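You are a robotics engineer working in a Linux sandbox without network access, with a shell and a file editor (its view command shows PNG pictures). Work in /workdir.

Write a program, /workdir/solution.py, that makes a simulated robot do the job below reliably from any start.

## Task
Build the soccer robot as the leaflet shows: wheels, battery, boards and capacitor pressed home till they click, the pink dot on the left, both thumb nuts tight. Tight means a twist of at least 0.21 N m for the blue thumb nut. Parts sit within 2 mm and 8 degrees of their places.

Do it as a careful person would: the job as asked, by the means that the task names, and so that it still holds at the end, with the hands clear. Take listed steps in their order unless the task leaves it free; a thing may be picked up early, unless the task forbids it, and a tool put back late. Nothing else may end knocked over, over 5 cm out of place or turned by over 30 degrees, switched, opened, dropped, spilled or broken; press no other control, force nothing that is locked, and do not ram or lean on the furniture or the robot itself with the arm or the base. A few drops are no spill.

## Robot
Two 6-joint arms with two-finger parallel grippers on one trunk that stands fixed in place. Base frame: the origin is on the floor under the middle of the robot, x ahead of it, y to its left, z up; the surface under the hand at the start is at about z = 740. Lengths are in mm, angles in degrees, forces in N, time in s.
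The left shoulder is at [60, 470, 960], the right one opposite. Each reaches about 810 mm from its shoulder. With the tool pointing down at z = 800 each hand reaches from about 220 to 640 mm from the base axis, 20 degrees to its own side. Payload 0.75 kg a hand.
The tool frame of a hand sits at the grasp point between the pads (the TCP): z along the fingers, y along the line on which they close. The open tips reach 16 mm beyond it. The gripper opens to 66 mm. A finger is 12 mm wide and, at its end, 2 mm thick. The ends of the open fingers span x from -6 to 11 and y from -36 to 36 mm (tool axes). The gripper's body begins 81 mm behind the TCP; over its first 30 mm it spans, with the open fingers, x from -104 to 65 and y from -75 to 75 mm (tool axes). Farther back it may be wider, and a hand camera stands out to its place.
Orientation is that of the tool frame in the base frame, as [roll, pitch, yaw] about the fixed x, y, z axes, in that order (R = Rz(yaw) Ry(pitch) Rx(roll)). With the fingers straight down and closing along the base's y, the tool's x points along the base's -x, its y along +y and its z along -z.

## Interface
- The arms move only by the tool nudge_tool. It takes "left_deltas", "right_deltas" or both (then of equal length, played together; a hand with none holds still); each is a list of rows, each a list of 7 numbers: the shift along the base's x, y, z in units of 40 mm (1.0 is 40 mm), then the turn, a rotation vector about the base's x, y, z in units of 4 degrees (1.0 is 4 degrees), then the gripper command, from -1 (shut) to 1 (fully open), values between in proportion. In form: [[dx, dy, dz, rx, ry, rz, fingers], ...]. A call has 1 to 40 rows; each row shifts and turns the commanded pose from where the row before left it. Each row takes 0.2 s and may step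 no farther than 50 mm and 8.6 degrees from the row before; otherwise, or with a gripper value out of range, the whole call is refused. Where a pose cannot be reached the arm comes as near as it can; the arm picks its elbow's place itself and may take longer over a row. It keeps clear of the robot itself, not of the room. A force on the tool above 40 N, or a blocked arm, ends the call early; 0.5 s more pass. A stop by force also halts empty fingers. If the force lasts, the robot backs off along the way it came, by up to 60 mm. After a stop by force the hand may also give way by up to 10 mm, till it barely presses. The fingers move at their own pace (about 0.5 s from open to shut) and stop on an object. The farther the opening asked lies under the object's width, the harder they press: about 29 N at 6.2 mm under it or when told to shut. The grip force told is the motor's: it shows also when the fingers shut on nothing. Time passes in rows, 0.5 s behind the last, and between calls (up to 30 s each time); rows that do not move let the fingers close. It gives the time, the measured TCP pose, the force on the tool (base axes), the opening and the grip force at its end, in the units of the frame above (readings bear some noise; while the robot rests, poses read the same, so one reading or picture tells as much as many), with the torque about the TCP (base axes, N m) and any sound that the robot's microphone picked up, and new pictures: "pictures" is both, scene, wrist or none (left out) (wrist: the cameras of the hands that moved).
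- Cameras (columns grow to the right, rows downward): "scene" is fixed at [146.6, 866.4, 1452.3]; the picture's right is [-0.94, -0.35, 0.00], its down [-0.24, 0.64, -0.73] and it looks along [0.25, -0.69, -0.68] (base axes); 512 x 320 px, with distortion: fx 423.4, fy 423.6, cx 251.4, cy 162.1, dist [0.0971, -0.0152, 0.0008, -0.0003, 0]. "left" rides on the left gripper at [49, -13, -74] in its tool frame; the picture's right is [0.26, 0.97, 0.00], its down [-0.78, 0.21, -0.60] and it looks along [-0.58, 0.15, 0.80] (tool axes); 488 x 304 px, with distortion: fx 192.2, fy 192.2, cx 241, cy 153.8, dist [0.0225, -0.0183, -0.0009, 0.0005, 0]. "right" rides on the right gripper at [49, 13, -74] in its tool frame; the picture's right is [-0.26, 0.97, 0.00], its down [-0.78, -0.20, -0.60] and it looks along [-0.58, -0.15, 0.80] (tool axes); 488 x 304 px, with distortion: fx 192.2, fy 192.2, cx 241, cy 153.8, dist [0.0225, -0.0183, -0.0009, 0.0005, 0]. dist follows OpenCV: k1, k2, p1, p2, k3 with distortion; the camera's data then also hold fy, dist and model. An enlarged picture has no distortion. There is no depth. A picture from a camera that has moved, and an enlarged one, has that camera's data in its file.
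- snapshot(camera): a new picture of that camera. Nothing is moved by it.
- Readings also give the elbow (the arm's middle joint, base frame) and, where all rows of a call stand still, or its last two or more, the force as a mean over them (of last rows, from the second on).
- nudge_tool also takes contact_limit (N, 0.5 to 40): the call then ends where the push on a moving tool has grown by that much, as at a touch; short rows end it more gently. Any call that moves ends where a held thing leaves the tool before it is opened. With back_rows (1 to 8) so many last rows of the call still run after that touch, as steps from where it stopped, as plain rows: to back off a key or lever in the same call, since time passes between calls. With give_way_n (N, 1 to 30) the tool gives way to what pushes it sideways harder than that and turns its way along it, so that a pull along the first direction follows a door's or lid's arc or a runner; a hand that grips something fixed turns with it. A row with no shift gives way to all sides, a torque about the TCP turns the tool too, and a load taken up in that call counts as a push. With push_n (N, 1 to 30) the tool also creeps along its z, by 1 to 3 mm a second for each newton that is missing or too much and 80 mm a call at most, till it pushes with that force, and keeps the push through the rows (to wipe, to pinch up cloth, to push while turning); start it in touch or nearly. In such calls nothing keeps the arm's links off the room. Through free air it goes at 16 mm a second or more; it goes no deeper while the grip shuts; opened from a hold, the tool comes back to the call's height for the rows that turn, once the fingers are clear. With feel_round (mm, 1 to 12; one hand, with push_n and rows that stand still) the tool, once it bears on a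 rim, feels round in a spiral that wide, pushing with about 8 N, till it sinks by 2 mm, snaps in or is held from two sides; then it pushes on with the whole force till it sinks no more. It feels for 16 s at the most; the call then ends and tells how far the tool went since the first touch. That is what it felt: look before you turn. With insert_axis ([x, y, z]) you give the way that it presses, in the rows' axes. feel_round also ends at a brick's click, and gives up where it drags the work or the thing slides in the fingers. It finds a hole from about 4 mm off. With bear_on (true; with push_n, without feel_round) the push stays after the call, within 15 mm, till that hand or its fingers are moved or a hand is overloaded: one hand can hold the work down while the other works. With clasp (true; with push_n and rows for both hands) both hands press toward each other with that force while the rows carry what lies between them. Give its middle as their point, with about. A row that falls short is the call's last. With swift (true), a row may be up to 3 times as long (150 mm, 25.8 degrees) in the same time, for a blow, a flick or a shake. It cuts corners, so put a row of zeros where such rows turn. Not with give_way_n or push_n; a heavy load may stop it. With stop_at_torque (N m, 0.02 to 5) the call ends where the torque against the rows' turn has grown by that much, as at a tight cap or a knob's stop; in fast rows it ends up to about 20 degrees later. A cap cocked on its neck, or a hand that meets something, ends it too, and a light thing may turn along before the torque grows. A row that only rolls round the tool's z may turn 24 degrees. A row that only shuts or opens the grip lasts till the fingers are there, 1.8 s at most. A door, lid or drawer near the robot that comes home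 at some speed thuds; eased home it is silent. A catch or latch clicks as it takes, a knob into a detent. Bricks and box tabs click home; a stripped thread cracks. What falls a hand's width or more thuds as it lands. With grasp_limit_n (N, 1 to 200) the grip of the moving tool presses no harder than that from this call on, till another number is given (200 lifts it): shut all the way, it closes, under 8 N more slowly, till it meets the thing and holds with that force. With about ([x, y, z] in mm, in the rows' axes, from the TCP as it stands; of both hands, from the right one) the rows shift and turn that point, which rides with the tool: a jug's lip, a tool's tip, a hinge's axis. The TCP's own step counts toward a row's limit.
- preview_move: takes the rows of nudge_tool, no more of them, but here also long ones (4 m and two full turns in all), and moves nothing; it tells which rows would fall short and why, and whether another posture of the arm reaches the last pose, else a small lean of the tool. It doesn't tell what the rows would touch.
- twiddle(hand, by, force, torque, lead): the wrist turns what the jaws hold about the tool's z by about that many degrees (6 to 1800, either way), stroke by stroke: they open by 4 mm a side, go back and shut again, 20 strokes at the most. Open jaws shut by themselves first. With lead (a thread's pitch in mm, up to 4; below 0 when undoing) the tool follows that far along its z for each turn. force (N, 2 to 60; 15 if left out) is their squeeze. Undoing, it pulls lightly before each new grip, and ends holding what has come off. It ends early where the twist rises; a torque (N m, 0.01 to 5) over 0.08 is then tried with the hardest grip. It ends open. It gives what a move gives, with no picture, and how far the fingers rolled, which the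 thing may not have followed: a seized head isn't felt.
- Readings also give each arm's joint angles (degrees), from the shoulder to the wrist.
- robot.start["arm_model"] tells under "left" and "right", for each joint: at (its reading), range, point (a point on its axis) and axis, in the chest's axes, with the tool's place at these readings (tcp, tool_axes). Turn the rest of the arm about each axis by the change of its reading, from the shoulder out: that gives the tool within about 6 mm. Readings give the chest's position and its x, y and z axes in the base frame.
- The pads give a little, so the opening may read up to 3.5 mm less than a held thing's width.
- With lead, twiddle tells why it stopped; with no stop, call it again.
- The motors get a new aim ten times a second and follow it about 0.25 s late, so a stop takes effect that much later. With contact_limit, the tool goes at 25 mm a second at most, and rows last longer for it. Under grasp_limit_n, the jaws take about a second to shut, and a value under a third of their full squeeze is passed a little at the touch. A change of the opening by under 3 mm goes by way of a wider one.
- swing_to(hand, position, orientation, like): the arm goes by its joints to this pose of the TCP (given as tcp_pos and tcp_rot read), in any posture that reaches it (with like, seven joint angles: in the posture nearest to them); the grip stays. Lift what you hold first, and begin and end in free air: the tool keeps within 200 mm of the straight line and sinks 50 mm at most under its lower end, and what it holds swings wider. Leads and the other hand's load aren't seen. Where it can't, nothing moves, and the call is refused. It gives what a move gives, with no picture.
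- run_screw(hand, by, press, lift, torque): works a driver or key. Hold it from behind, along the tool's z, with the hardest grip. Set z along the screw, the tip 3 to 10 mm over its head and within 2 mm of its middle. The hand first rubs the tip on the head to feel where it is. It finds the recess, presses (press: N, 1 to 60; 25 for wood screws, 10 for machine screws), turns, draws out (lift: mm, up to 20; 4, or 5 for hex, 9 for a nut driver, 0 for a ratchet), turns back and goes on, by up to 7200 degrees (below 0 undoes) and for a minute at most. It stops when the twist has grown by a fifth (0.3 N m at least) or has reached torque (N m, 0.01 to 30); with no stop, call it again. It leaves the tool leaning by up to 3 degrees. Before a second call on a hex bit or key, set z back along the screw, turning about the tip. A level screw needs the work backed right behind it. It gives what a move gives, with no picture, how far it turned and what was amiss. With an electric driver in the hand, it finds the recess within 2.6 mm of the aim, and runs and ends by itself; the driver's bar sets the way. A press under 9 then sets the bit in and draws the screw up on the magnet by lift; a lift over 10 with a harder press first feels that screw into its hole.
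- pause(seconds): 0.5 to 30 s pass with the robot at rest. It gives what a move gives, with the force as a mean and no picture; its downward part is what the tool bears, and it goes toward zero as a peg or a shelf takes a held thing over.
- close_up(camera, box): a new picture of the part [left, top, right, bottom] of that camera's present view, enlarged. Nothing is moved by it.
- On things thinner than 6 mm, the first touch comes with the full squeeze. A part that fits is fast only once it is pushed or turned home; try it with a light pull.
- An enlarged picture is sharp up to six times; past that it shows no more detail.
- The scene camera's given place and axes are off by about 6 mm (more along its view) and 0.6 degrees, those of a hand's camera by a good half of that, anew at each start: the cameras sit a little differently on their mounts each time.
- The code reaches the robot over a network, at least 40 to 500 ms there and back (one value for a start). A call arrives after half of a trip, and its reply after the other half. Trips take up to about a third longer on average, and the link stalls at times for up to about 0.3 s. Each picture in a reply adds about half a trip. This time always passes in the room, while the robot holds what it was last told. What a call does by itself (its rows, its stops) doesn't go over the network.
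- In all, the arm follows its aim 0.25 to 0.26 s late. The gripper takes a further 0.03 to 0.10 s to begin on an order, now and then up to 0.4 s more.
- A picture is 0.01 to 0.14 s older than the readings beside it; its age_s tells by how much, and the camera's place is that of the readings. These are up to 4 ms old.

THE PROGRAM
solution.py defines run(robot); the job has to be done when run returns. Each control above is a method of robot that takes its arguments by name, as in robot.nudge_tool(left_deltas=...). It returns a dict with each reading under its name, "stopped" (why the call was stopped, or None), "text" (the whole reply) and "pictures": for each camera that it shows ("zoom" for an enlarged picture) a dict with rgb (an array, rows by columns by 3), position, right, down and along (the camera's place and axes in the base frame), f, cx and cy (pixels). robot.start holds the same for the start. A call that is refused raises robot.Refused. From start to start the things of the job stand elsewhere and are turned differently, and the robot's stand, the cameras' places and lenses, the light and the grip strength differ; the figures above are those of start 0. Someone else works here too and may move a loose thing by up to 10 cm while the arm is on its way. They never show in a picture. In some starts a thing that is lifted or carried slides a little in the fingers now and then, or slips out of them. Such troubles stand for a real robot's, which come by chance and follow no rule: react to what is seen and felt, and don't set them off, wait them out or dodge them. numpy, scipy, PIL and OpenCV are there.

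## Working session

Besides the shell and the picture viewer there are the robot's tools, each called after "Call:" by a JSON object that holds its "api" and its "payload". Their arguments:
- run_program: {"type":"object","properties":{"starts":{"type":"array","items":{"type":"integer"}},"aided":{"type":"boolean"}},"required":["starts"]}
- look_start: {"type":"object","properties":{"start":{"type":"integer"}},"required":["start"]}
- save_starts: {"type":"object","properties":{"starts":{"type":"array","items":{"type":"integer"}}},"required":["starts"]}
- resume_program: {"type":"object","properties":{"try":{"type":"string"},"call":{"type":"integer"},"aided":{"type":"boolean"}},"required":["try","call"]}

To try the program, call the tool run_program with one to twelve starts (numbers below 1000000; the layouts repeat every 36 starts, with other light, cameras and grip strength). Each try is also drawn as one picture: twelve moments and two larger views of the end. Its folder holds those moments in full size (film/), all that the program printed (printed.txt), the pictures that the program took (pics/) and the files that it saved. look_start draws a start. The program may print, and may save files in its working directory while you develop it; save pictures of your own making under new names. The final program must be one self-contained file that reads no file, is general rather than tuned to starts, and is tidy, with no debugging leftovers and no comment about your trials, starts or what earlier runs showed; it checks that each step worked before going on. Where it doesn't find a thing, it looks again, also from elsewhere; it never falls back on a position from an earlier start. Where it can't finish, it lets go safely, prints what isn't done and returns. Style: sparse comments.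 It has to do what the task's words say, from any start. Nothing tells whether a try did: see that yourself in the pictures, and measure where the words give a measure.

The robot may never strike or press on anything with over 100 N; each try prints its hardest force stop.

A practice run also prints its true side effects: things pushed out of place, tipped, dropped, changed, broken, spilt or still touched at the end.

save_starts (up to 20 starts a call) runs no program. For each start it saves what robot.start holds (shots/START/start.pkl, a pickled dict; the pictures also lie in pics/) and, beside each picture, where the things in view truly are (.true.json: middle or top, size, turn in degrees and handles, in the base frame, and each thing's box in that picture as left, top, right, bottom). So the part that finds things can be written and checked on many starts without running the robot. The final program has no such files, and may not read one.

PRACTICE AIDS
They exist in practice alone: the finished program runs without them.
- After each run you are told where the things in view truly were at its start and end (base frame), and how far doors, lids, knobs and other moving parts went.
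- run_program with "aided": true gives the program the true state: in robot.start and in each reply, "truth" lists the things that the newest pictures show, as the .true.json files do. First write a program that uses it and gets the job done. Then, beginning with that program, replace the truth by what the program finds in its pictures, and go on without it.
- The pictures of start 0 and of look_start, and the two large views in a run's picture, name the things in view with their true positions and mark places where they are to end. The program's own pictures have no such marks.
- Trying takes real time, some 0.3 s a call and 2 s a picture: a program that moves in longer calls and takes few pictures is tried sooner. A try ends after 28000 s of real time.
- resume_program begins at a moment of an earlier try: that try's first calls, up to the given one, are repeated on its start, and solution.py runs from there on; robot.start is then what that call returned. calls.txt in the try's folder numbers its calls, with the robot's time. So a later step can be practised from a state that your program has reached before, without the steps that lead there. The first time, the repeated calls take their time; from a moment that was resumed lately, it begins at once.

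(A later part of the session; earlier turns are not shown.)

Call:
{"api": "run_program", "payload": {"starts": [74,77,78,80,84,85,86,88,89,108]}}

```text
start 74: the program ran to its end; ended at 159 s after 121 calls; force stops 0; side effects: none; picture: runs/043_start74/film.png
truly, at the start (base frame, mm): gear motor middle [518.0, 162.0, 774.0], turned 53.0 degrees; gear motor middle [595.0, 145.0, 774.0], turned 154.0 degrees; gear motor middle [274.0, 104.0, 774.0], turned -96.0 degrees; gear motor middle [274.0, -160.0, 774.0], turned -103.0 degrees; kicker solenoid middle [619.0, 393.0, 752.0], turned -87.0 degrees; green circuit deck middle [533.0, -285.0, 766.0], turned -90.0 degrees; black marker bar middle [314.0, -315.0, 756.0], turned -91.0 degrees; white spacer middle [331.0, -169.0, 760.0], turned -121.0 degrees; white spacer middle [584.0, -63.0, 760.0], turned 129.0 degrees; yellow robot wheel middle [363.0, 109.0, 748.0], turned -85.0 degrees; yellow robot wheel middle [313.0, 190.0, 748.0], turned -15.0 degrees; yellow robot wheel middle [343.0, 281.0, 748.0], turned 164.0 degrees; yellow robot wheel middle [597.0, 260.0, 748.0], turned -93.0 degrees; orange battery middle [555.0, -439.0, 753.0], turned 28.0 degrees; red driver board middle [394.0, -253.0, 768.0], turned -90.0 degrees; blue control board middle [394.0, -329.0, 768.0], turned -90.0 degrees
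truly, at the end (base frame, mm): gear motor middle [518.0, 162.0, 774.0], turned 53.0 degrees; gear motor middle [595.0, 145.0, 774.0], turned 154.0 degrees; gear motor middle [274.0, 104.0, 774.0], turned -96.0 degrees; gear motor middle [274.0, -160.0, 774.0], turned -103.0 degrees; kicker solenoid middle [619.0, 393.0, 752.0], turned -87.0 degrees; green circuit deck middle [533.0, -285.0, 766.0], turned -90.0 degrees; black marker bar middle [314.0, -315.0, 756.0], turned -91.0 degrees; white spacer middle [331.0, -169.0, 760.0], turned -121.0 degrees; white spacer middle [584.0, -63.0, 760.0], turned 129.0 degrees; yellow robot wheel middle [363.0, 109.0, 748.0], turned -85.0 degrees; yellow robot wheel middle [313.0, 190.0, 748.0], turned -15.0 degrees; yellow robot wheel middle [343.0, 281.0, 748.0], turned 164.0 degrees; yellow robot wheel middle [597.0, 260.0, 748.0], turned -93.0 degrees; orange battery middle [555.0, -439.0, 753.0], turned 28.0 degrees; red driver board middle [394.0, -253.0, 768.0], turned -90.0 degrees; blue control board middle [394.0, -329.0, 768.0], turned -90.0 degrees
es not have enough dimensions (has 0, gufunc core with signature (n?,k),(k,m?)->(n?,m?) requires 1)

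start 77: the program ran to its end; ended at 176 s after 122 calls; force stops 0; side effects: none; picture: runs/043_start77/film.png
truly, at the start (base frame, mm): gear motor middle [696.0, 321.0, 774.0], turned 61.0 degrees; gear motor middle [591.0, 398.0, 774.0], turned 168.0 degrees; gear motor middle [478.0, 419.0, 774.0], turned 38.0 degrees; gear motor middle [365.0, 214.0, 774.0], turned -177.0 degrees; kicker solenoid middle [684.0, 177.0, 752.0], turned -6.0 degrees; green circuit deck middle [633.0, -135.0, 766.0], turned -90.0 degrees; black marker bar middle [408.0, -162.0, 756.0], turned -92.0 degrees; white spacer middle [587.0, 216.0, 760.0], turned -158.0 degrees; white spacer middle [448.0, -18.0, 760.0], turned 6.0 degrees; yellow robot wheel middle [422.0, 255.0, 748.0], turned -88.0 degrees; yellow robot wheel middle [397.0, 401.0, 748.0], turned 38.0 degrees; yellow robot wheel middle [415.0, 528.0, 748.0], turned -126.0 degrees; yellow robot wheel middle [613.0, 468.0, 748.0], turned -159.0 degrees; orange battery middle [641.0, -319.0, 753.0], turned -88.0 degrees; red driver board middle [494.0, -103.0, 768.0], turned -90.0 degrees; blue control board middle [494.0, -179.0, 768.0], turned -90.0 degrees
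truly, at the end (base frame, mm): gear motor middle [696.0, 321.0, 774.0], turned 61.0 degrees; gear motor middle [591.0, 398.0, 774.0], turned 168.0 degrees; gear motor middle [478.0, 419.0, 774.0], turned 38.0 degrees; gear motor middle [365.0, 214.0, 774.0], turned -177.0 degrees; kicker solenoid middle [684.0, 177.0, 752.0], turned -6.0 degrees; green circuit deck middle [633.0, -135.0, 766.0], turned -90.0 degrees; black marker bar middle [408.0, -162.0, 756.0], turned -92.0 degrees; white spacer middle [587.0, 216.0, 760.0], turned -158.0 degrees; white spacer middle [448.0, -18.0, 760.0], turned 6.0 degrees; yellow robot wheel middle [422.0, 255.0, 748.0], turned -88.0 degrees; yellow robot wheel middle [397.0, 401.0, 748.0], turned 38.0 degrees; yellow robot wheel middle [415.0, 528.0, 748.0], turned -126.0 degrees; yellow robot wheel middle [613.0, 468.0, 748.0], turned -159.0 degrees; orange battery middle [641.0, -319.0, 753.0], turned -88.0 degrees; red driver board middle [494.0, -103.0, 768.0], turned -90.0 degrees; blue control board middle [494.0, -179.0, 768.0], turned -90.0 degrees
es not have enough dimensions (has 0, gufunc core with signature (n?,k),(k,m?)->(n?,m?) requires 1)

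start 78: the program ran to its end; ended at 198 s after 122 calls; force stops 0; side effects: none; picture: runs/043_start78/film.png
truly, at the start (base frame, mm): gear motor middle [375.0, 383.0, 774.0], turned -51.0 degrees; gear motor middle [641.0, 508.0, 774.0], turned 171.0 degrees; gear motor middle [348.0, 275.0, 774.0], turned 35.0 degrees; gear motor middle [689.0, 397.0, 774.0], turned 153.0 degrees; kicker solenoid middle [625.0, 252.0, 752.0], turned -97.0 degrees; green circuit deck middle [653.0, -219.0, 766.0], turned -163.0 degrees; black marker bar middle [415.0, -215.0, 756.0], turned -90.0 degrees; white spacer middle [431.0, -85.0, 760.0], turned -14.0 degrees; white spacer middle [536.0, -86.0, 760.0], turned -155.0 degrees; yellow robot wheel middle [383.0, 198.0, 748.0], turned 120.0 degrees; yellow robot wheel middle [441.0, 287.0, 748.0], turned -94.0 degrees; yellow robot wheel middle [498.0, 533.0, 748.0], turned -155.0 degrees; yellow robot wheel middle [602.0, 367.0, 748.0], turned 101.0 degrees; orange battery middle [708.0, -433.0, 753.0], turned 84.0 degrees; red driver board middle [494.0, -153.0, 768.0], turned -90.0 degrees; blue control board middle [494.0, -229.0, 768.0], turned -90.0 degrees
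truly, at the end (base frame, mm): gear motor middle [375.0, 383.0, 774.0], turned -51.0 degrees; gear motor middle [641.0, 508.0, 774.0], turned 171.0 degrees; gear motor middle [348.0, 275.0, 774.0], turned 35.0 degrees; gear motor middle [689.0, 397.0, 774.0], turned 153.0 degrees; kicker solenoid middle [625.0, 252.0, 752.0], turned -97.0 degrees; green circuit deck middle [653.0, -219.0, 766.0], turned -163.0 degrees; black marker bar middle [415.0, -215.0, 756.0], turned -90.0 degrees; white spacer middle [431.0, -85.0, 760.0], turned -14.0 degrees; white spacer middle [536.0, -86.0, 760.0], turned -155.0 degrees; yellow robot wheel middle [383.0, 198.0, 748.0], turned 120.0 degrees; yellow robot wheel middle [441.0, 287.0, 748.0], turned -94.0 degrees; yellow robot wheel middle [498.0, 533.0, 748.0], turned -155.0 degrees; yellow robot wheel middle [602.0, 367.0, 748.0], turned 101.0 degrees; orange battery middle [708.0, -433.0, 753.0], turned 84.0 degrees; red driver board middle [494.0, -153.0, 768.0], turned -90.0 degrees; blue control board middle [494.0, -229.0, 768.0], turned -90.0 degrees
es not have enough dimensions (has 0, gufunc core with signature (n?,k),(k,m?)->(n?,m?) requires 1)

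start 80: the program ran to its end; ended at 164 s after 122 calls; force stops 0; side effects: none; picture: runs/043_start80/film.png
truly, at the start (base frame, mm): gear motor middle [401.0, 314.0, 774.0], turned 83.0 degrees; gear motor middle [625.0, 269.0, 774.0], turned 176.0 degrees; gear motor middle [580.0, -114.0, 774.0], turned 113.0 degrees; gear motor middle [290.0, -164.0, 774.0], turned 34.0 degrees; kicker solenoid middle [336.0, 345.0, 752.0], turned 112.0 degrees; green circuit deck middle [532.0, -297.0, 765.0], turned -176.0 degrees; black marker bar middle [307.0, -363.0, 756.0], turned -95.0 degrees; white spacer middle [333.0, 283.0, 760.0], turned -101.0 degrees; white spacer middle [305.0, -113.0, 760.0], turned 31.0 degrees; yellow robot wheel middle [286.0, 95.0, 748.0], turned 48.0 degrees; yellow robot wheel middle [377.0, 128.0, 748.0], turned -84.0 degrees; yellow robot wheel middle [272.0, 204.0, 748.0], turned 164.0 degrees; yellow robot wheel middle [535.0, 234.0, 748.0], turned -168.0 degrees; orange battery middle [589.0, -459.0, 753.0], turned -91.0 degrees; red driver board middle [394.0, -303.0, 768.0], turned -90.0 degrees; blue control board middle [394.0, -379.0, 768.0], turned -90.0 degrees
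truly, at the end (base frame, mm): gear motor middle [401.0, 314.0, 774.0], turned 83.0 degrees; gear motor middle [625.0, 269.0, 774.0], turned 176.0 degrees; gear motor middle [290.0, -164.0, 774.0], turned 34.0 degrees; kicker solenoid middle [336.0, 345.0, 752.0], turned 112.0 degrees; green circuit deck middle [532.0, -297.0, 765.0], turned -176.0 degrees; black marker bar middle [307.0, -363.0, 756.0], turned -95.0 degrees; white spacer middle [333.0, 283.0, 760.0], turned -101.0 degrees; white spacer middle [305.0, -113.0, 760.0], turned 31.0 degrees; yellow robot wheel middle [286.0, 95.0, 748.0], turned 48.0 degrees; yellow robot wheel middle [377.0, 128.0, 748.0], turned -84.0 degrees; yellow robot wheel middle [272.0, 204.0, 748.0], turned 164.0 degrees; yellow robot wheel middle [535.0, 234.0, 748.0], turned -168.0 degrees; orange battery middle [589.0, -459.0, 753.0], turned -91.0 degrees; red driver board middle [394.0, -303.0, 768.0], turned -90.0 degrees; blue control board middle [394.0, -379.0, 768.0], turned -90.0 degrees; black capacitor middle [495.0, -417.0, 762.0], turned -53.0 degrees
es not have enough dimensions (has 0, gufunc core with signature (n?,k),(k,m?)->(n?,m?) requires 1)

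start 84: the program ran to its end; ended at 214 s after 125 calls; force stops 0; side effects: none; picture: runs/043_start84/film.png
truly, at the start (base frame, mm): gear motor middle [486.0, 526.0, 774.0], turned 84.0 degrees; gear motor middle [294.0, 177.0, 774.0], turned -104.0 degrees; gear motor middle [604.0, 316.0, 774.0], turned -71.0 degrees; gear motor middle [388.0, 447.0, 774.0], turned 94.0 degrees; kicker solenoid middle [515.0, 205.0, 752.0], turned -57.0 degrees; green circuit deck middle [561.0, -172.0, 766.0], turned -8.0 degrees; black marker bar middle [315.0, -215.0, 756.0], turned -90.0 degrees; white spacer middle [518.0, 305.0, 760.0], turned -168.0 degrees; white spacer middle [349.0, 169.0, 760.0], turned 63.0 degrees; yellow robot wheel middle [360.0, 104.0, 748.0], turned 175.0 degrees; yellow robot wheel middle [285.0, 341.0, 748.0], turned -11.0 degrees; yellow robot wheel middle [279.0, 476.0, 748.0], turned 151.0 degrees; yellow robot wheel middle [560.0, 430.0, 748.0], turned 42.0 degrees; orange battery middle [515.0, -313.0, 753.0], turned 59.0 degrees; red driver board middle [394.0, -153.0, 768.0], turned -90.0 degrees; blue control board middle [394.0, -229.0, 768.0], turned -90.0 degrees
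truly, at the end (base frame, mm): gear motor middle [486.0, 526.0, 774.0], turned 84.0 degrees; gear motor middle [294.0, 177.0, 774.0], turned -104.0 degrees; gear motor middle [604.0, 316.0, 774.0], turned -71.0 degrees; gear motor middle [388.0, 447.0, 774.0], turned 94.0 degrees; kicker solenoid middle [515.0, 205.0, 752.0], turned -57.0 degrees; green circuit deck middle [561.0, -172.0, 766.0], turned -8.0 degrees; black marker bar middle [315.0, -215.0, 756.0], turned -90.0 degrees; white spacer middle [518.0, 305.0, 760.0], turned -168.0 degrees; white spacer middle [349.0, 169.0, 760.0], turned 63.0 degrees; yellow robot wheel middle [360.0, 104.0, 748.0], turned 175.0 degrees; yellow robot wheel middle [285.0, 341.0, 748.0], turned -11.0 degrees; yellow robot wheel middle [279.0, 476.0, 748.0], turned 151.0 degrees; yellow robot wheel middle [560.0, 430.0, 748.0], turned 42.0 degrees; orange battery middle [515.0, -313.0, 753.0], turned 59.0 degrees; red driver board middle [394.0, -153.0, 768.0], turned -90.0 degrees; blue control board middle [394.0, -229.0, 768.0], turned -90.0 degrees
es not have enough dimensions (has 0, gufunc core with signature (n?,k),(k,m?)->(n?,m?) requires 1)

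start 85: the program ran to its end; ended at 2228 s after 1314 calls; force stops 0; side effects: none; picture: runs/043_start85/film.png
truly, at the start (base frame, mm): gear motor middle [306.0, 194.0, 774.0], turned -44.0 degrees; gear motor middle [386.0, 513.0, 774.0], turned -142.0 degrees; gear motor middle [624.0, 460.0, 774.0], turned -77.0 degrees; gear motor middle [612.0, 113.0, 774.0], turned 17.0 degrees; kicker solenoid middle [514.0, 274.0, 752.0], turned -91.0 degrees; green circuit deck middle [533.0, -135.0, 766.0], turned -90.0 degrees; black marker bar middle [308.0, -162.0, 756.0], turned -87.0 degrees; white spacer middle [329.0, 114.0, 760.0], turned 175.0 degrees; white spacer middle [431.0, -31.0, 760.0], turned 0.0 degrees; yellow robot wheel middle [274.0, 267.0, 748.0], turned -176.0 degrees; yellow robot wheel middle [355.0, 291.0, 748.0], turned -82.0 degrees; yellow robot wheel middle [325.0, 397.0, 748.0], turned -31.0 degrees; yellow robot wheel middle [559.0, 444.0, 748.0], turned 15.0 degrees; orange battery middle [538.0, -351.0, 753.0], turned -166.0 degrees; red driver board middle [394.0, -103.0, 768.0], turned -90.0 degrees; blue control board middle [394.0, -179.0, 768.0], turned -90.0 degrees
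truly, at the end (base frame, mm): gear motor middle [413.0, 38.0, 788.0], turned -36.0 degrees; gear motor middle [414.0, 142.0, 788.0], turned 34.0 degrees; gear motor middle [496.0, 134.0, 789.0], turned -46.0 degrees; gear motor middle [494.0, 44.0, 788.0], turned 44.0 degrees; kicker solenoid middle [397.0, 90.0, 786.0], turned -91.0 degrees; green circuit deck middle [458.0, 89.0, 811.0], turned -91.0 degrees; black marker bar middle [456.0, 89.0, 849.0], turned -91.0 degrees; white spacer middle [457.0, 155.0, 825.0], turned 153.0 degrees; white spacer middle [454.0, 24.0, 825.0], turned -59.0 degrees; yellow robot wheel middle [514.0, 23.0, 788.0], turned 44.0 degrees; yellow robot wheel middle [516.0, 154.0, 789.0], turned 134.0 degrees; yellow robot wheel middle [396.0, 15.0, 788.0], turned 144.0 degrees; yellow robot wheel middle [398.0, 166.0, 788.0], turned 34.0 degrees; orange battery middle [455.0, 87.0, 819.0], turned -91.0 degrees; red driver board middle [499.0, 114.0, 829.0], turned -91.0 degrees; blue control board middle [498.0, 60.0, 829.0], turned -91.0 degrees

start 86: the program ran to its end; ended at 190 s after 123 calls; force stops 0; side effects: none; picture: runs/043_start86/film.png
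truly, at the start (base frame, mm): gear motor middle [367.0, 367.0, 774.0], turned 117.0 degrees; gear motor middle [458.0, 478.0, 774.0], turned -152.0 degrees; gear motor middle [539.0, 146.0, 774.0], turned -164.0 degrees; gear motor middle [611.0, 170.0, 774.0], turned 13.0 degrees; kicker solenoid middle [578.0, 24.0, 752.0], turned -80.0 degrees; green circuit deck middle [533.0, -235.0, 766.0], turned -90.0 degrees; black marker bar middle [315.0, -265.0, 756.0], turned -90.0 degrees; white spacer middle [333.0, -70.0, 760.0], turned -128.0 degrees; white spacer middle [428.0, -132.0, 760.0], turned -154.0 degrees; yellow robot wheel middle [348.0, 140.0, 748.0], turned -77.0 degrees; yellow robot wheel middle [296.0, 234.0, 748.0], turned 25.0 degrees; yellow robot wheel middle [298.0, 348.0, 748.0], turned -77.0 degrees; yellow robot wheel middle [599.0, 299.0, 748.0], turned -19.0 degrees; orange battery middle [566.0, -416.0, 753.0], turned -36.0 degrees; red driver board middle [394.0, -203.0, 768.0], turned -90.0 degrees; blue control board middle [394.0, -279.0, 768.0], turned -90.0 degrees
truly, at the end (base frame, mm): gear motor middle [367.0, 367.0, 774.0], turned 117.0 degrees; gear motor middle [458.0, 478.0, 774.0], turned -152.0 degrees; gear motor middle [539.0, 146.0, 774.0], turned -164.0 degrees; gear motor middle [611.0, 170.0, 774.0], turned 13.0 degrees; kicker solenoid middle [578.0, 24.0, 752.0], turned -80.0 degrees; green circuit deck middle [533.0, -235.0, 766.0], turned -90.0 degrees; black marker bar middle [315.0, -265.0, 756.0], turned -90.0 degrees; white spacer middle [333.0, -70.0, 760.0], turned -128.0 degrees; white spacer middle [428.0, -132.0, 760.0], turned -154.0 degrees; yellow robot wheel middle [348.0, 140.0, 748.0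], turned -77.0 degrees; yellow robot wheel middle [296.0, 234.0, 748.0], turned 25.0 degrees; yellow robot wheel middle [298.0, 348.0, 748.0], turned -77.0 degrees; yellow robot wheel middle [599.0, 299.0, 748.0], turned -19.0 degrees; orange battery middle [566.0, -416.0, 753.0], turned -36.0 degrees; red driver board middle [394.0, -203.0, 768.0], turned -90.0 degrees; blue control board middle [394.0, -279.0, 768.0], turned -90.0 degrees
es not have enough dimensions (has 0, gufunc core with signature (n?,k),(k,m?)->(n?,m?) requires 1)

start 88: the program ran to its end; ended at 169 s after 121 calls; force stops 0; side effects: none; picture: runs/043_start88/film.png
truly, at the start (base frame, mm): gear motor middle [626.0, 90.0, 774.0], turned -22.0 degrees; gear motor middle [355.0, 137.0, 774.0], turned -27.0 degrees; gear motor middle [458.0, 211.0, 774.0], turned -106.0 degrees; gear motor middle [476.0, -64.0, 774.0], turned 75.0 degrees; kicker solenoid middle [639.0, 278.0, 752.0], turned 150.0 degrees; green circuit deck middle [589.0, -106.0, 766.0], turned 83.0 degrees; black marker bar middle [359.0, -163.0, 756.0], turned -84.0 degrees; white spacer middle [557.0, 237.0, 760.0], turned 7.0 degrees; white spacer middle [485.0, -276.0, 760.0], turned 126.0 degrees; yellow robot wheel middle [378.0, 270.0, 748.0], turned 60.0 degrees; yellow robot wheel middle [341.0, 412.0, 748.0], turned -10.0 degrees; yellow robot wheel middle [422.0, 403.0, 748.0], turned 172.0 degrees; yellow robot wheel middle [662.0, 448.0, 748.0], turned -98.0 degrees; orange battery middle [618.0, -304.0, 753.0], turned -115.0 degrees; red driver board middle [444.0, -103.0, 768.0], turned -90.0 degrees; blue control board middle [444.0, -179.0, 768.0], turned -90.0 degrees
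truly, at the end (base frame, mm): gear motor middle [626.0, 90.0, 774.0], turned -22.0 degrees; gear motor middle [355.0, 137.0, 774.0], turned -27.0 degrees; gear motor middle [458.0, 211.0, 774.0], turned -106.0 degrees; gear motor middle [476.0, -64.0, 774.0], turned 75.0 degrees; kicker solenoid middle [639.0, 278.0, 752.0], turned 150.0 degrees; green circuit deck middle [589.0, -106.0, 766.0], turned 83.0 degrees; black marker bar middle [359.0, -163.0, 756.0], turned -84.0 degrees; white spacer middle [557.0, 237.0, 760.0], turned 7.0 degrees; white spacer middle [485.0, -276.0, 760.0], turned 126.0 degrees; yellow robot wheel middle [378.0, 270.0, 748.0], turned 60.0 degrees; yellow robot wheel middle [341.0, 412.0, 748.0], turned -10.0 degrees; yellow robot wheel middle [422.0, 403.0, 748.0], turned 172.0 degrees; yellow robot wheel middle [662.0, 448.0, 748.0], turned -98.0 degrees; orange battery middle [618.0, -304.0, 753.0], turned -115.0 degrees; red driver board middle [444.0, -103.0, 768.0], turned -90.0 degrees; blue control board middle [444.0, -179.0, 768.0], turned -90.0 degrees
es not have enough dimensions (has 0, gufunc core with signature (n?,k),(k,m?)->(n?,m?) requires 1)

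start 89: the program ran to its end; ended at 167 s after 123 calls; force stops 0; side effects: none; picture: runs/043_start89/film.png
truly, at the start (base frame, mm): gear motor middle [566.0, 233.0, 774.0], turned -140.0 degrees; gear motor middle [375.0, -32.0, 774.0], turned 48.0 degrees; gear motor middle [615.0, 114.0, 774.0], turned -170.0 degrees; gear motor middle [337.0, 25.0, 774.0], turned -165.0 degrees; kicker solenoid middle [641.0, -114.0, 752.0], turned -14.0 degrees; green circuit deck middle [583.0, -285.0, 766.0], turned -90.0 degrees; black marker bar middle [360.0, -315.0, 756.0], turned -86.0 degrees; white spacer middle [316.0, 105.0, 760.0], turned 64.0 degrees; white spacer middle [400.0, -178.0, 760.0], turned 167.0 degrees; yellow robot wheel middle [416.0, 115.0, 748.0], turned -116.0 degrees; yellow robot wheel middle [364.0, 261.0, 748.0], turned 86.0 degrees; yellow robot wheel middle [386.0, 384.0, 748.0], turned -90.0 degrees; yellow robot wheel middle [598.0, 413.0, 748.0], turned -99.0 degrees; orange battery middle [569.0, -482.0, 753.0], turned 130.0 degrees; red driver board middle [444.0, -253.0, 768.0], turned -90.0 degrees; blue control board middle [444.0, -329.0, 768.0], turned -90.0 degrees
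truly, at the end (base frame, mm): gear motor middle [566.0, 233.0, 774.0], turned -140.0 degrees; gear motor middle [375.0, -32.0, 774.0], turned 48.0 degrees; gear motor middle [615.0, 114.0, 774.0], turned -170.0 degrees; gear motor middle [337.0, 25.0, 774.0], turned -165.0 degrees; kicker solenoid middle [641.0, -114.0, 752.0], turned -14.0 degrees; green circuit deck middle [583.0, -285.0, 766.0], turned -90.0 degrees; black marker bar middle [360.0, -315.0, 756.0], turned -86.0 degrees; white spacer middle [316.0, 105.0, 760.0], turned 64.0 degrees; white spacer middle [400.0, -178.0, 760.0], turned 167.0 degrees; yellow robot wheel middle [416.0, 115.0, 748.0], turned -116.0 degrees; yellow robot wheel middle [364.0, 261.0, 748.0], turned 86.0 degrees; yellow robot wheel middle [386.0, 384.0, 748.0], turned -90.0 degrees; yellow robot wheel middle [598.0, 413.0, 748.0], turned -99.0 degrees; orange battery middle [569.0, -482.0, 753.0], turned 130.0 degrees; red driver board middle [444.0, -253.0, 768.0], turned -90.0 degrees; blue control board middle [444.0, -329.0, 768.0], turned -90.0 degrees
es not have enough dimensions (has 0, gufunc core with signature (n?,k),(k,m?)->(n?,m?) requires 1)

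start 108: the program ran to its end; ended at 210 s after 122 calls; force stops 0; side effects: none; picture: runs/043_start108/film.png
truly, at the start (base frame, mm): gear motor middle [363.0, 320.0, 774.0], turned -22.0 degrees; gear motor middle [266.0, 408.0, 774.0], turned 68.0 degrees; gear motor middle [402.0, 493.0, 774.0], turned 175.0 degrees; gear motor middle [614.0, 193.0, 774.0], turned 171.0 degrees; kicker solenoid middle [538.0, 191.0, 752.0], turned -128.0 degrees; green circuit deck middle [533.0, -185.0, 766.0], turned -90.0 degrees; black marker bar middle [312.0, -214.0, 756.0], turned -91.0 degrees; white spacer middle [324.0, 0.0, 760.0], turned 126.0 degrees; white spacer middle [312.0, -97.0, 760.0], turned -149.0 degrees; yellow robot wheel middle [316.0, 101.0, 748.0], turned 0.0 degrees; yellow robot wheel middle [303.0, 208.0, 748.0], turned -36.0 degrees; yellow robot wheel middle [334.0, 429.0, 748.0], turned -77.0 degrees; yellow robot wheel middle [602.0, 338.0, 748.0], turned 90.0 degrees; orange battery middle [592.0, -374.0, 753.0], turned -86.0 degrees; red driver board middle [394.0, -153.0, 768.0], turned -90.0 degrees; blue control board middle [394.0, -229.0, 768.0], turned -90.0 degrees
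truly, at the end (base frame, mm): gear motor middle [363.0, 320.0, 774.0], turned -22.0 degrees; gear motor middle [266.0, 408.0, 774.0], turned 68.0 degrees; gear motor middle [402.0, 493.0, 774.0], turned 175.0 degrees; gear motor middle [614.0, 193.0, 774.0], turned 171.0 degrees; kicker solenoid middle [538.0, 191.0, 752.0], turned -128.0 degrees; green circuit deck middle [533.0, -185.0, 766.0], turned -90.0 degrees; black marker bar middle [312.0, -214.0, 756.0], turned -91.0 degrees; white spacer middle [324.0, 0.0, 760.0], turned 126.0 degrees; yellow robot wheel middle [316.0, 101.0, 748.0], turned 0.0 degrees; yellow robot wheel middle [303.0, 208.0, 748.0], turned -36.0 degrees; yellow robot wheel middle [334.0, 429.0, 748.0], turned -77.0 degrees; yellow robot wheel middle [602.0, 338.0, 748.0], turned 90.0 degrees; orange battery middle [592.0, -374.0, 753.0], turned -86.0 degrees; red driver board middle [394.0, -153.0, 768.0], turned -90.0 degrees; blue control board middle [394.0, -229.0, 768.0], turned -90.0 degrees; black capacitor middle [444.0, -311.0, 762.0], turned -178.0 degrees
es not have enough dimensions (has 0, gufunc core with signature (n?,k),(k,m?)->(n?,m?) requires 1)
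```

```bash
cd /workdir; tail -22 runs/043_start74/log.txt | cut -c1-170; ./sm 043_start85; grep "wrung\|FINISHED\|stroke" runs/043_start85/log.txt | cut -c1-170; grep SAVED runs/043_start85/log.txt | tail -4
```

```text
159 #19 calib 0.89 moved [-0.8  2.2 -0.1] [-0.  -0.1 -0.2] sd 0.98 
159 #20 calib 0.89 moved [-0.   2.7 -1.3] [-0.3 -0.1 -0.1] sd 1.75 
159 #21 calib 0.92 moved [-0.4 -0.3 -0.4] [ 0.5 -0.9 -0. ] sd 0.83 
Traceback (most recent call last):
  File "solution.py", line 2703, in run
    job = Job(Counting(robot)); views = job.survey(); save(job, 'survey'); keep(job, views); listing(job); del views
                                        ~~~~~~~~~~^^
  File "solution.py", line 2601, in survey
    world.things += detect(views, world.things, name, count)
                    ~~~~~~^^^^^^^^^^^^^^^^^^^^^^^^^^^^^^^^^^
  File "solution.py", line 1688, in detect
    T, share, weight = explain(views, things, kind, view, uv, anchor, supports)
                       ~~~~~~~^^^^^^^^^^^^^^^^^^^^^^^^^^^^^^^^^^^^^^^^^^^^^^^^^
  File "solution.py", line 1644, in explain
    found = confirm(showing(views, apply(T, shape.mid), view)[:4], things, kind, T, (5, 5, 6, tilt, tilt, 8))
  File "solution.py", line 1615, in confirm
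    caps.append(shape is CAN and tinted(view, apply(T, CAP), 'pale').mean() > 0.7)
                                              ~~~~~^^^^^^^^
  File "solution.py", line 50, in apply
    return np.asarray(P, float) @ T[:3, :3].T + T[:3, 3]
           ~~~~~~~~~~~~~~~~~~~~~^~~~~~~~~~~~~
ValueError: matmul: Input operand 0 does not have enough dimensions (has 0, gufunc core with signature (n?,k),(k,m?)->(n?,m?) requires 1)
[ok survey 122]
   164 HEMMED
164:solL(0.0) 194:solL(0.0) [ok 20 156]
227:motL(8.3) 266:motL(2.1) [ok 19 192]
303:motL-park(10.1) 360:motL(0.9) 373:motL(2.2) [ok 18 260]
418:motL-park(10.3) 468:motL(0.9) 483:motL(1.6) [ok 17 320]
521:motL-park(10.5) 568:motL(1.4) 579:motL(1.3) [ok 16 387]
624:wheL(4.2) 646:wheL(1.3) [ok 15 418]
680:wheL(4.6) 703:wheL(1.7) [ok 14 451]
740:wheL(6.5) 
   762 TROUBLE the wheel slipped out
767:wheL(6.6) 788:wheL(2.2) [ok 13 504]
   849 refound wheel 2 (array([265.3, 283.3, 747.8]), np.float64(0.92), array([-0., 0., 1.]))
849:wheL-hand(10.5) 862:wheL-hand(9.9) 894:wheR(4.1) [ok 12 564]
928:decR(4.9) 947:decR(0.8) [ok 11 619]
999:batR-park(4.0) 1041:batL(0.0) 1063:batL(0.0) [ok 10 675]
   1134 studied capacitor 4 0.42 0.56 [ 0.5 -0.5 -0.1 0.2 1. -0.1]
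1134:capR-hand(7.0) 1152:capR-hand(6.8) 1186:capL(0.0) [ok 9 740]
   1262 studied blue 3 0.88 0.92 [ 0.7 -0.2 -0.1 -0.9 0.5 -0.4]
1262:bluR(2.2) 1274:bluR(1.3) [ok 8 787]
   1349 studied red 3 0.73 0.73 [-0.2 0.7 -0.6 -0.4 3.2 0.1]
1349:redL(1.8) 1372:redL(0.8) [ok 7 829]
1406:spaL(0.0) 1427:spaL(0.0) [ok 6 874]
1468:spaR(0.5) 1485:spaR(0.3) [ok 5 925]
1531:barL(1.4) 1554:barL(0.4) [ok 4 963]
1588:nutL(0.0) 1612:nutL(0.0) [ok 3 999]
[ok 2 1101]
1879:nutL(0.1) 1889:nutL(0.1) [ok 1 1133]
[ok 0 1313]
1647 stroke left 180.0 [ 0.  0. -1.]
1865 wrung 41.2 0.0 False 32.6 [ 0  7  6 11 22 21 28 33]
1871 wrung 11.2 0.0 False 32.5 [ 0 31 40]
1921 stroke left 120.0 [ 0.3  0.1 -0.9]
2132 wrung 120.0 0.4 False 32.9 [  0   0   1  -1   0  -5   0  -4 -12 -13  -8  -5  -5   1  -3   2   0]
2156 wrung 120.0 0.0 False 33.2 [ 0  3  3  1  2 -4  1 -3 -6 -9 -6 -3 -5  1 -7 -4 -1]
2179 wrung 120.0 0.0 False 33.2 [ 0  6  2 -1 -4 -2 -3 -4 -5 -8 -4 -4 -2  1 -2  2  9]
2200 wrung 60.0 1.0 False 32.3 [ 0  6 17 14  6 14 16 17 18 23 22 30 30 34]
2213 wrung 22.5 1.2 False 32.6 [ 0 23  2 14 34]
2228 FINISHED 0.34 0.40
1647 SAVED 3 call 999 min 50 cpu 182 rss 470
1879 SAVED 2 call 1101 min 62 cpu 191 rss 470
1921 SAVED 1 call 1133 min 63 cpu 195 rss 470
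2220 SAVED 0 call 1313 min 80 cpu 206 rss 470
```

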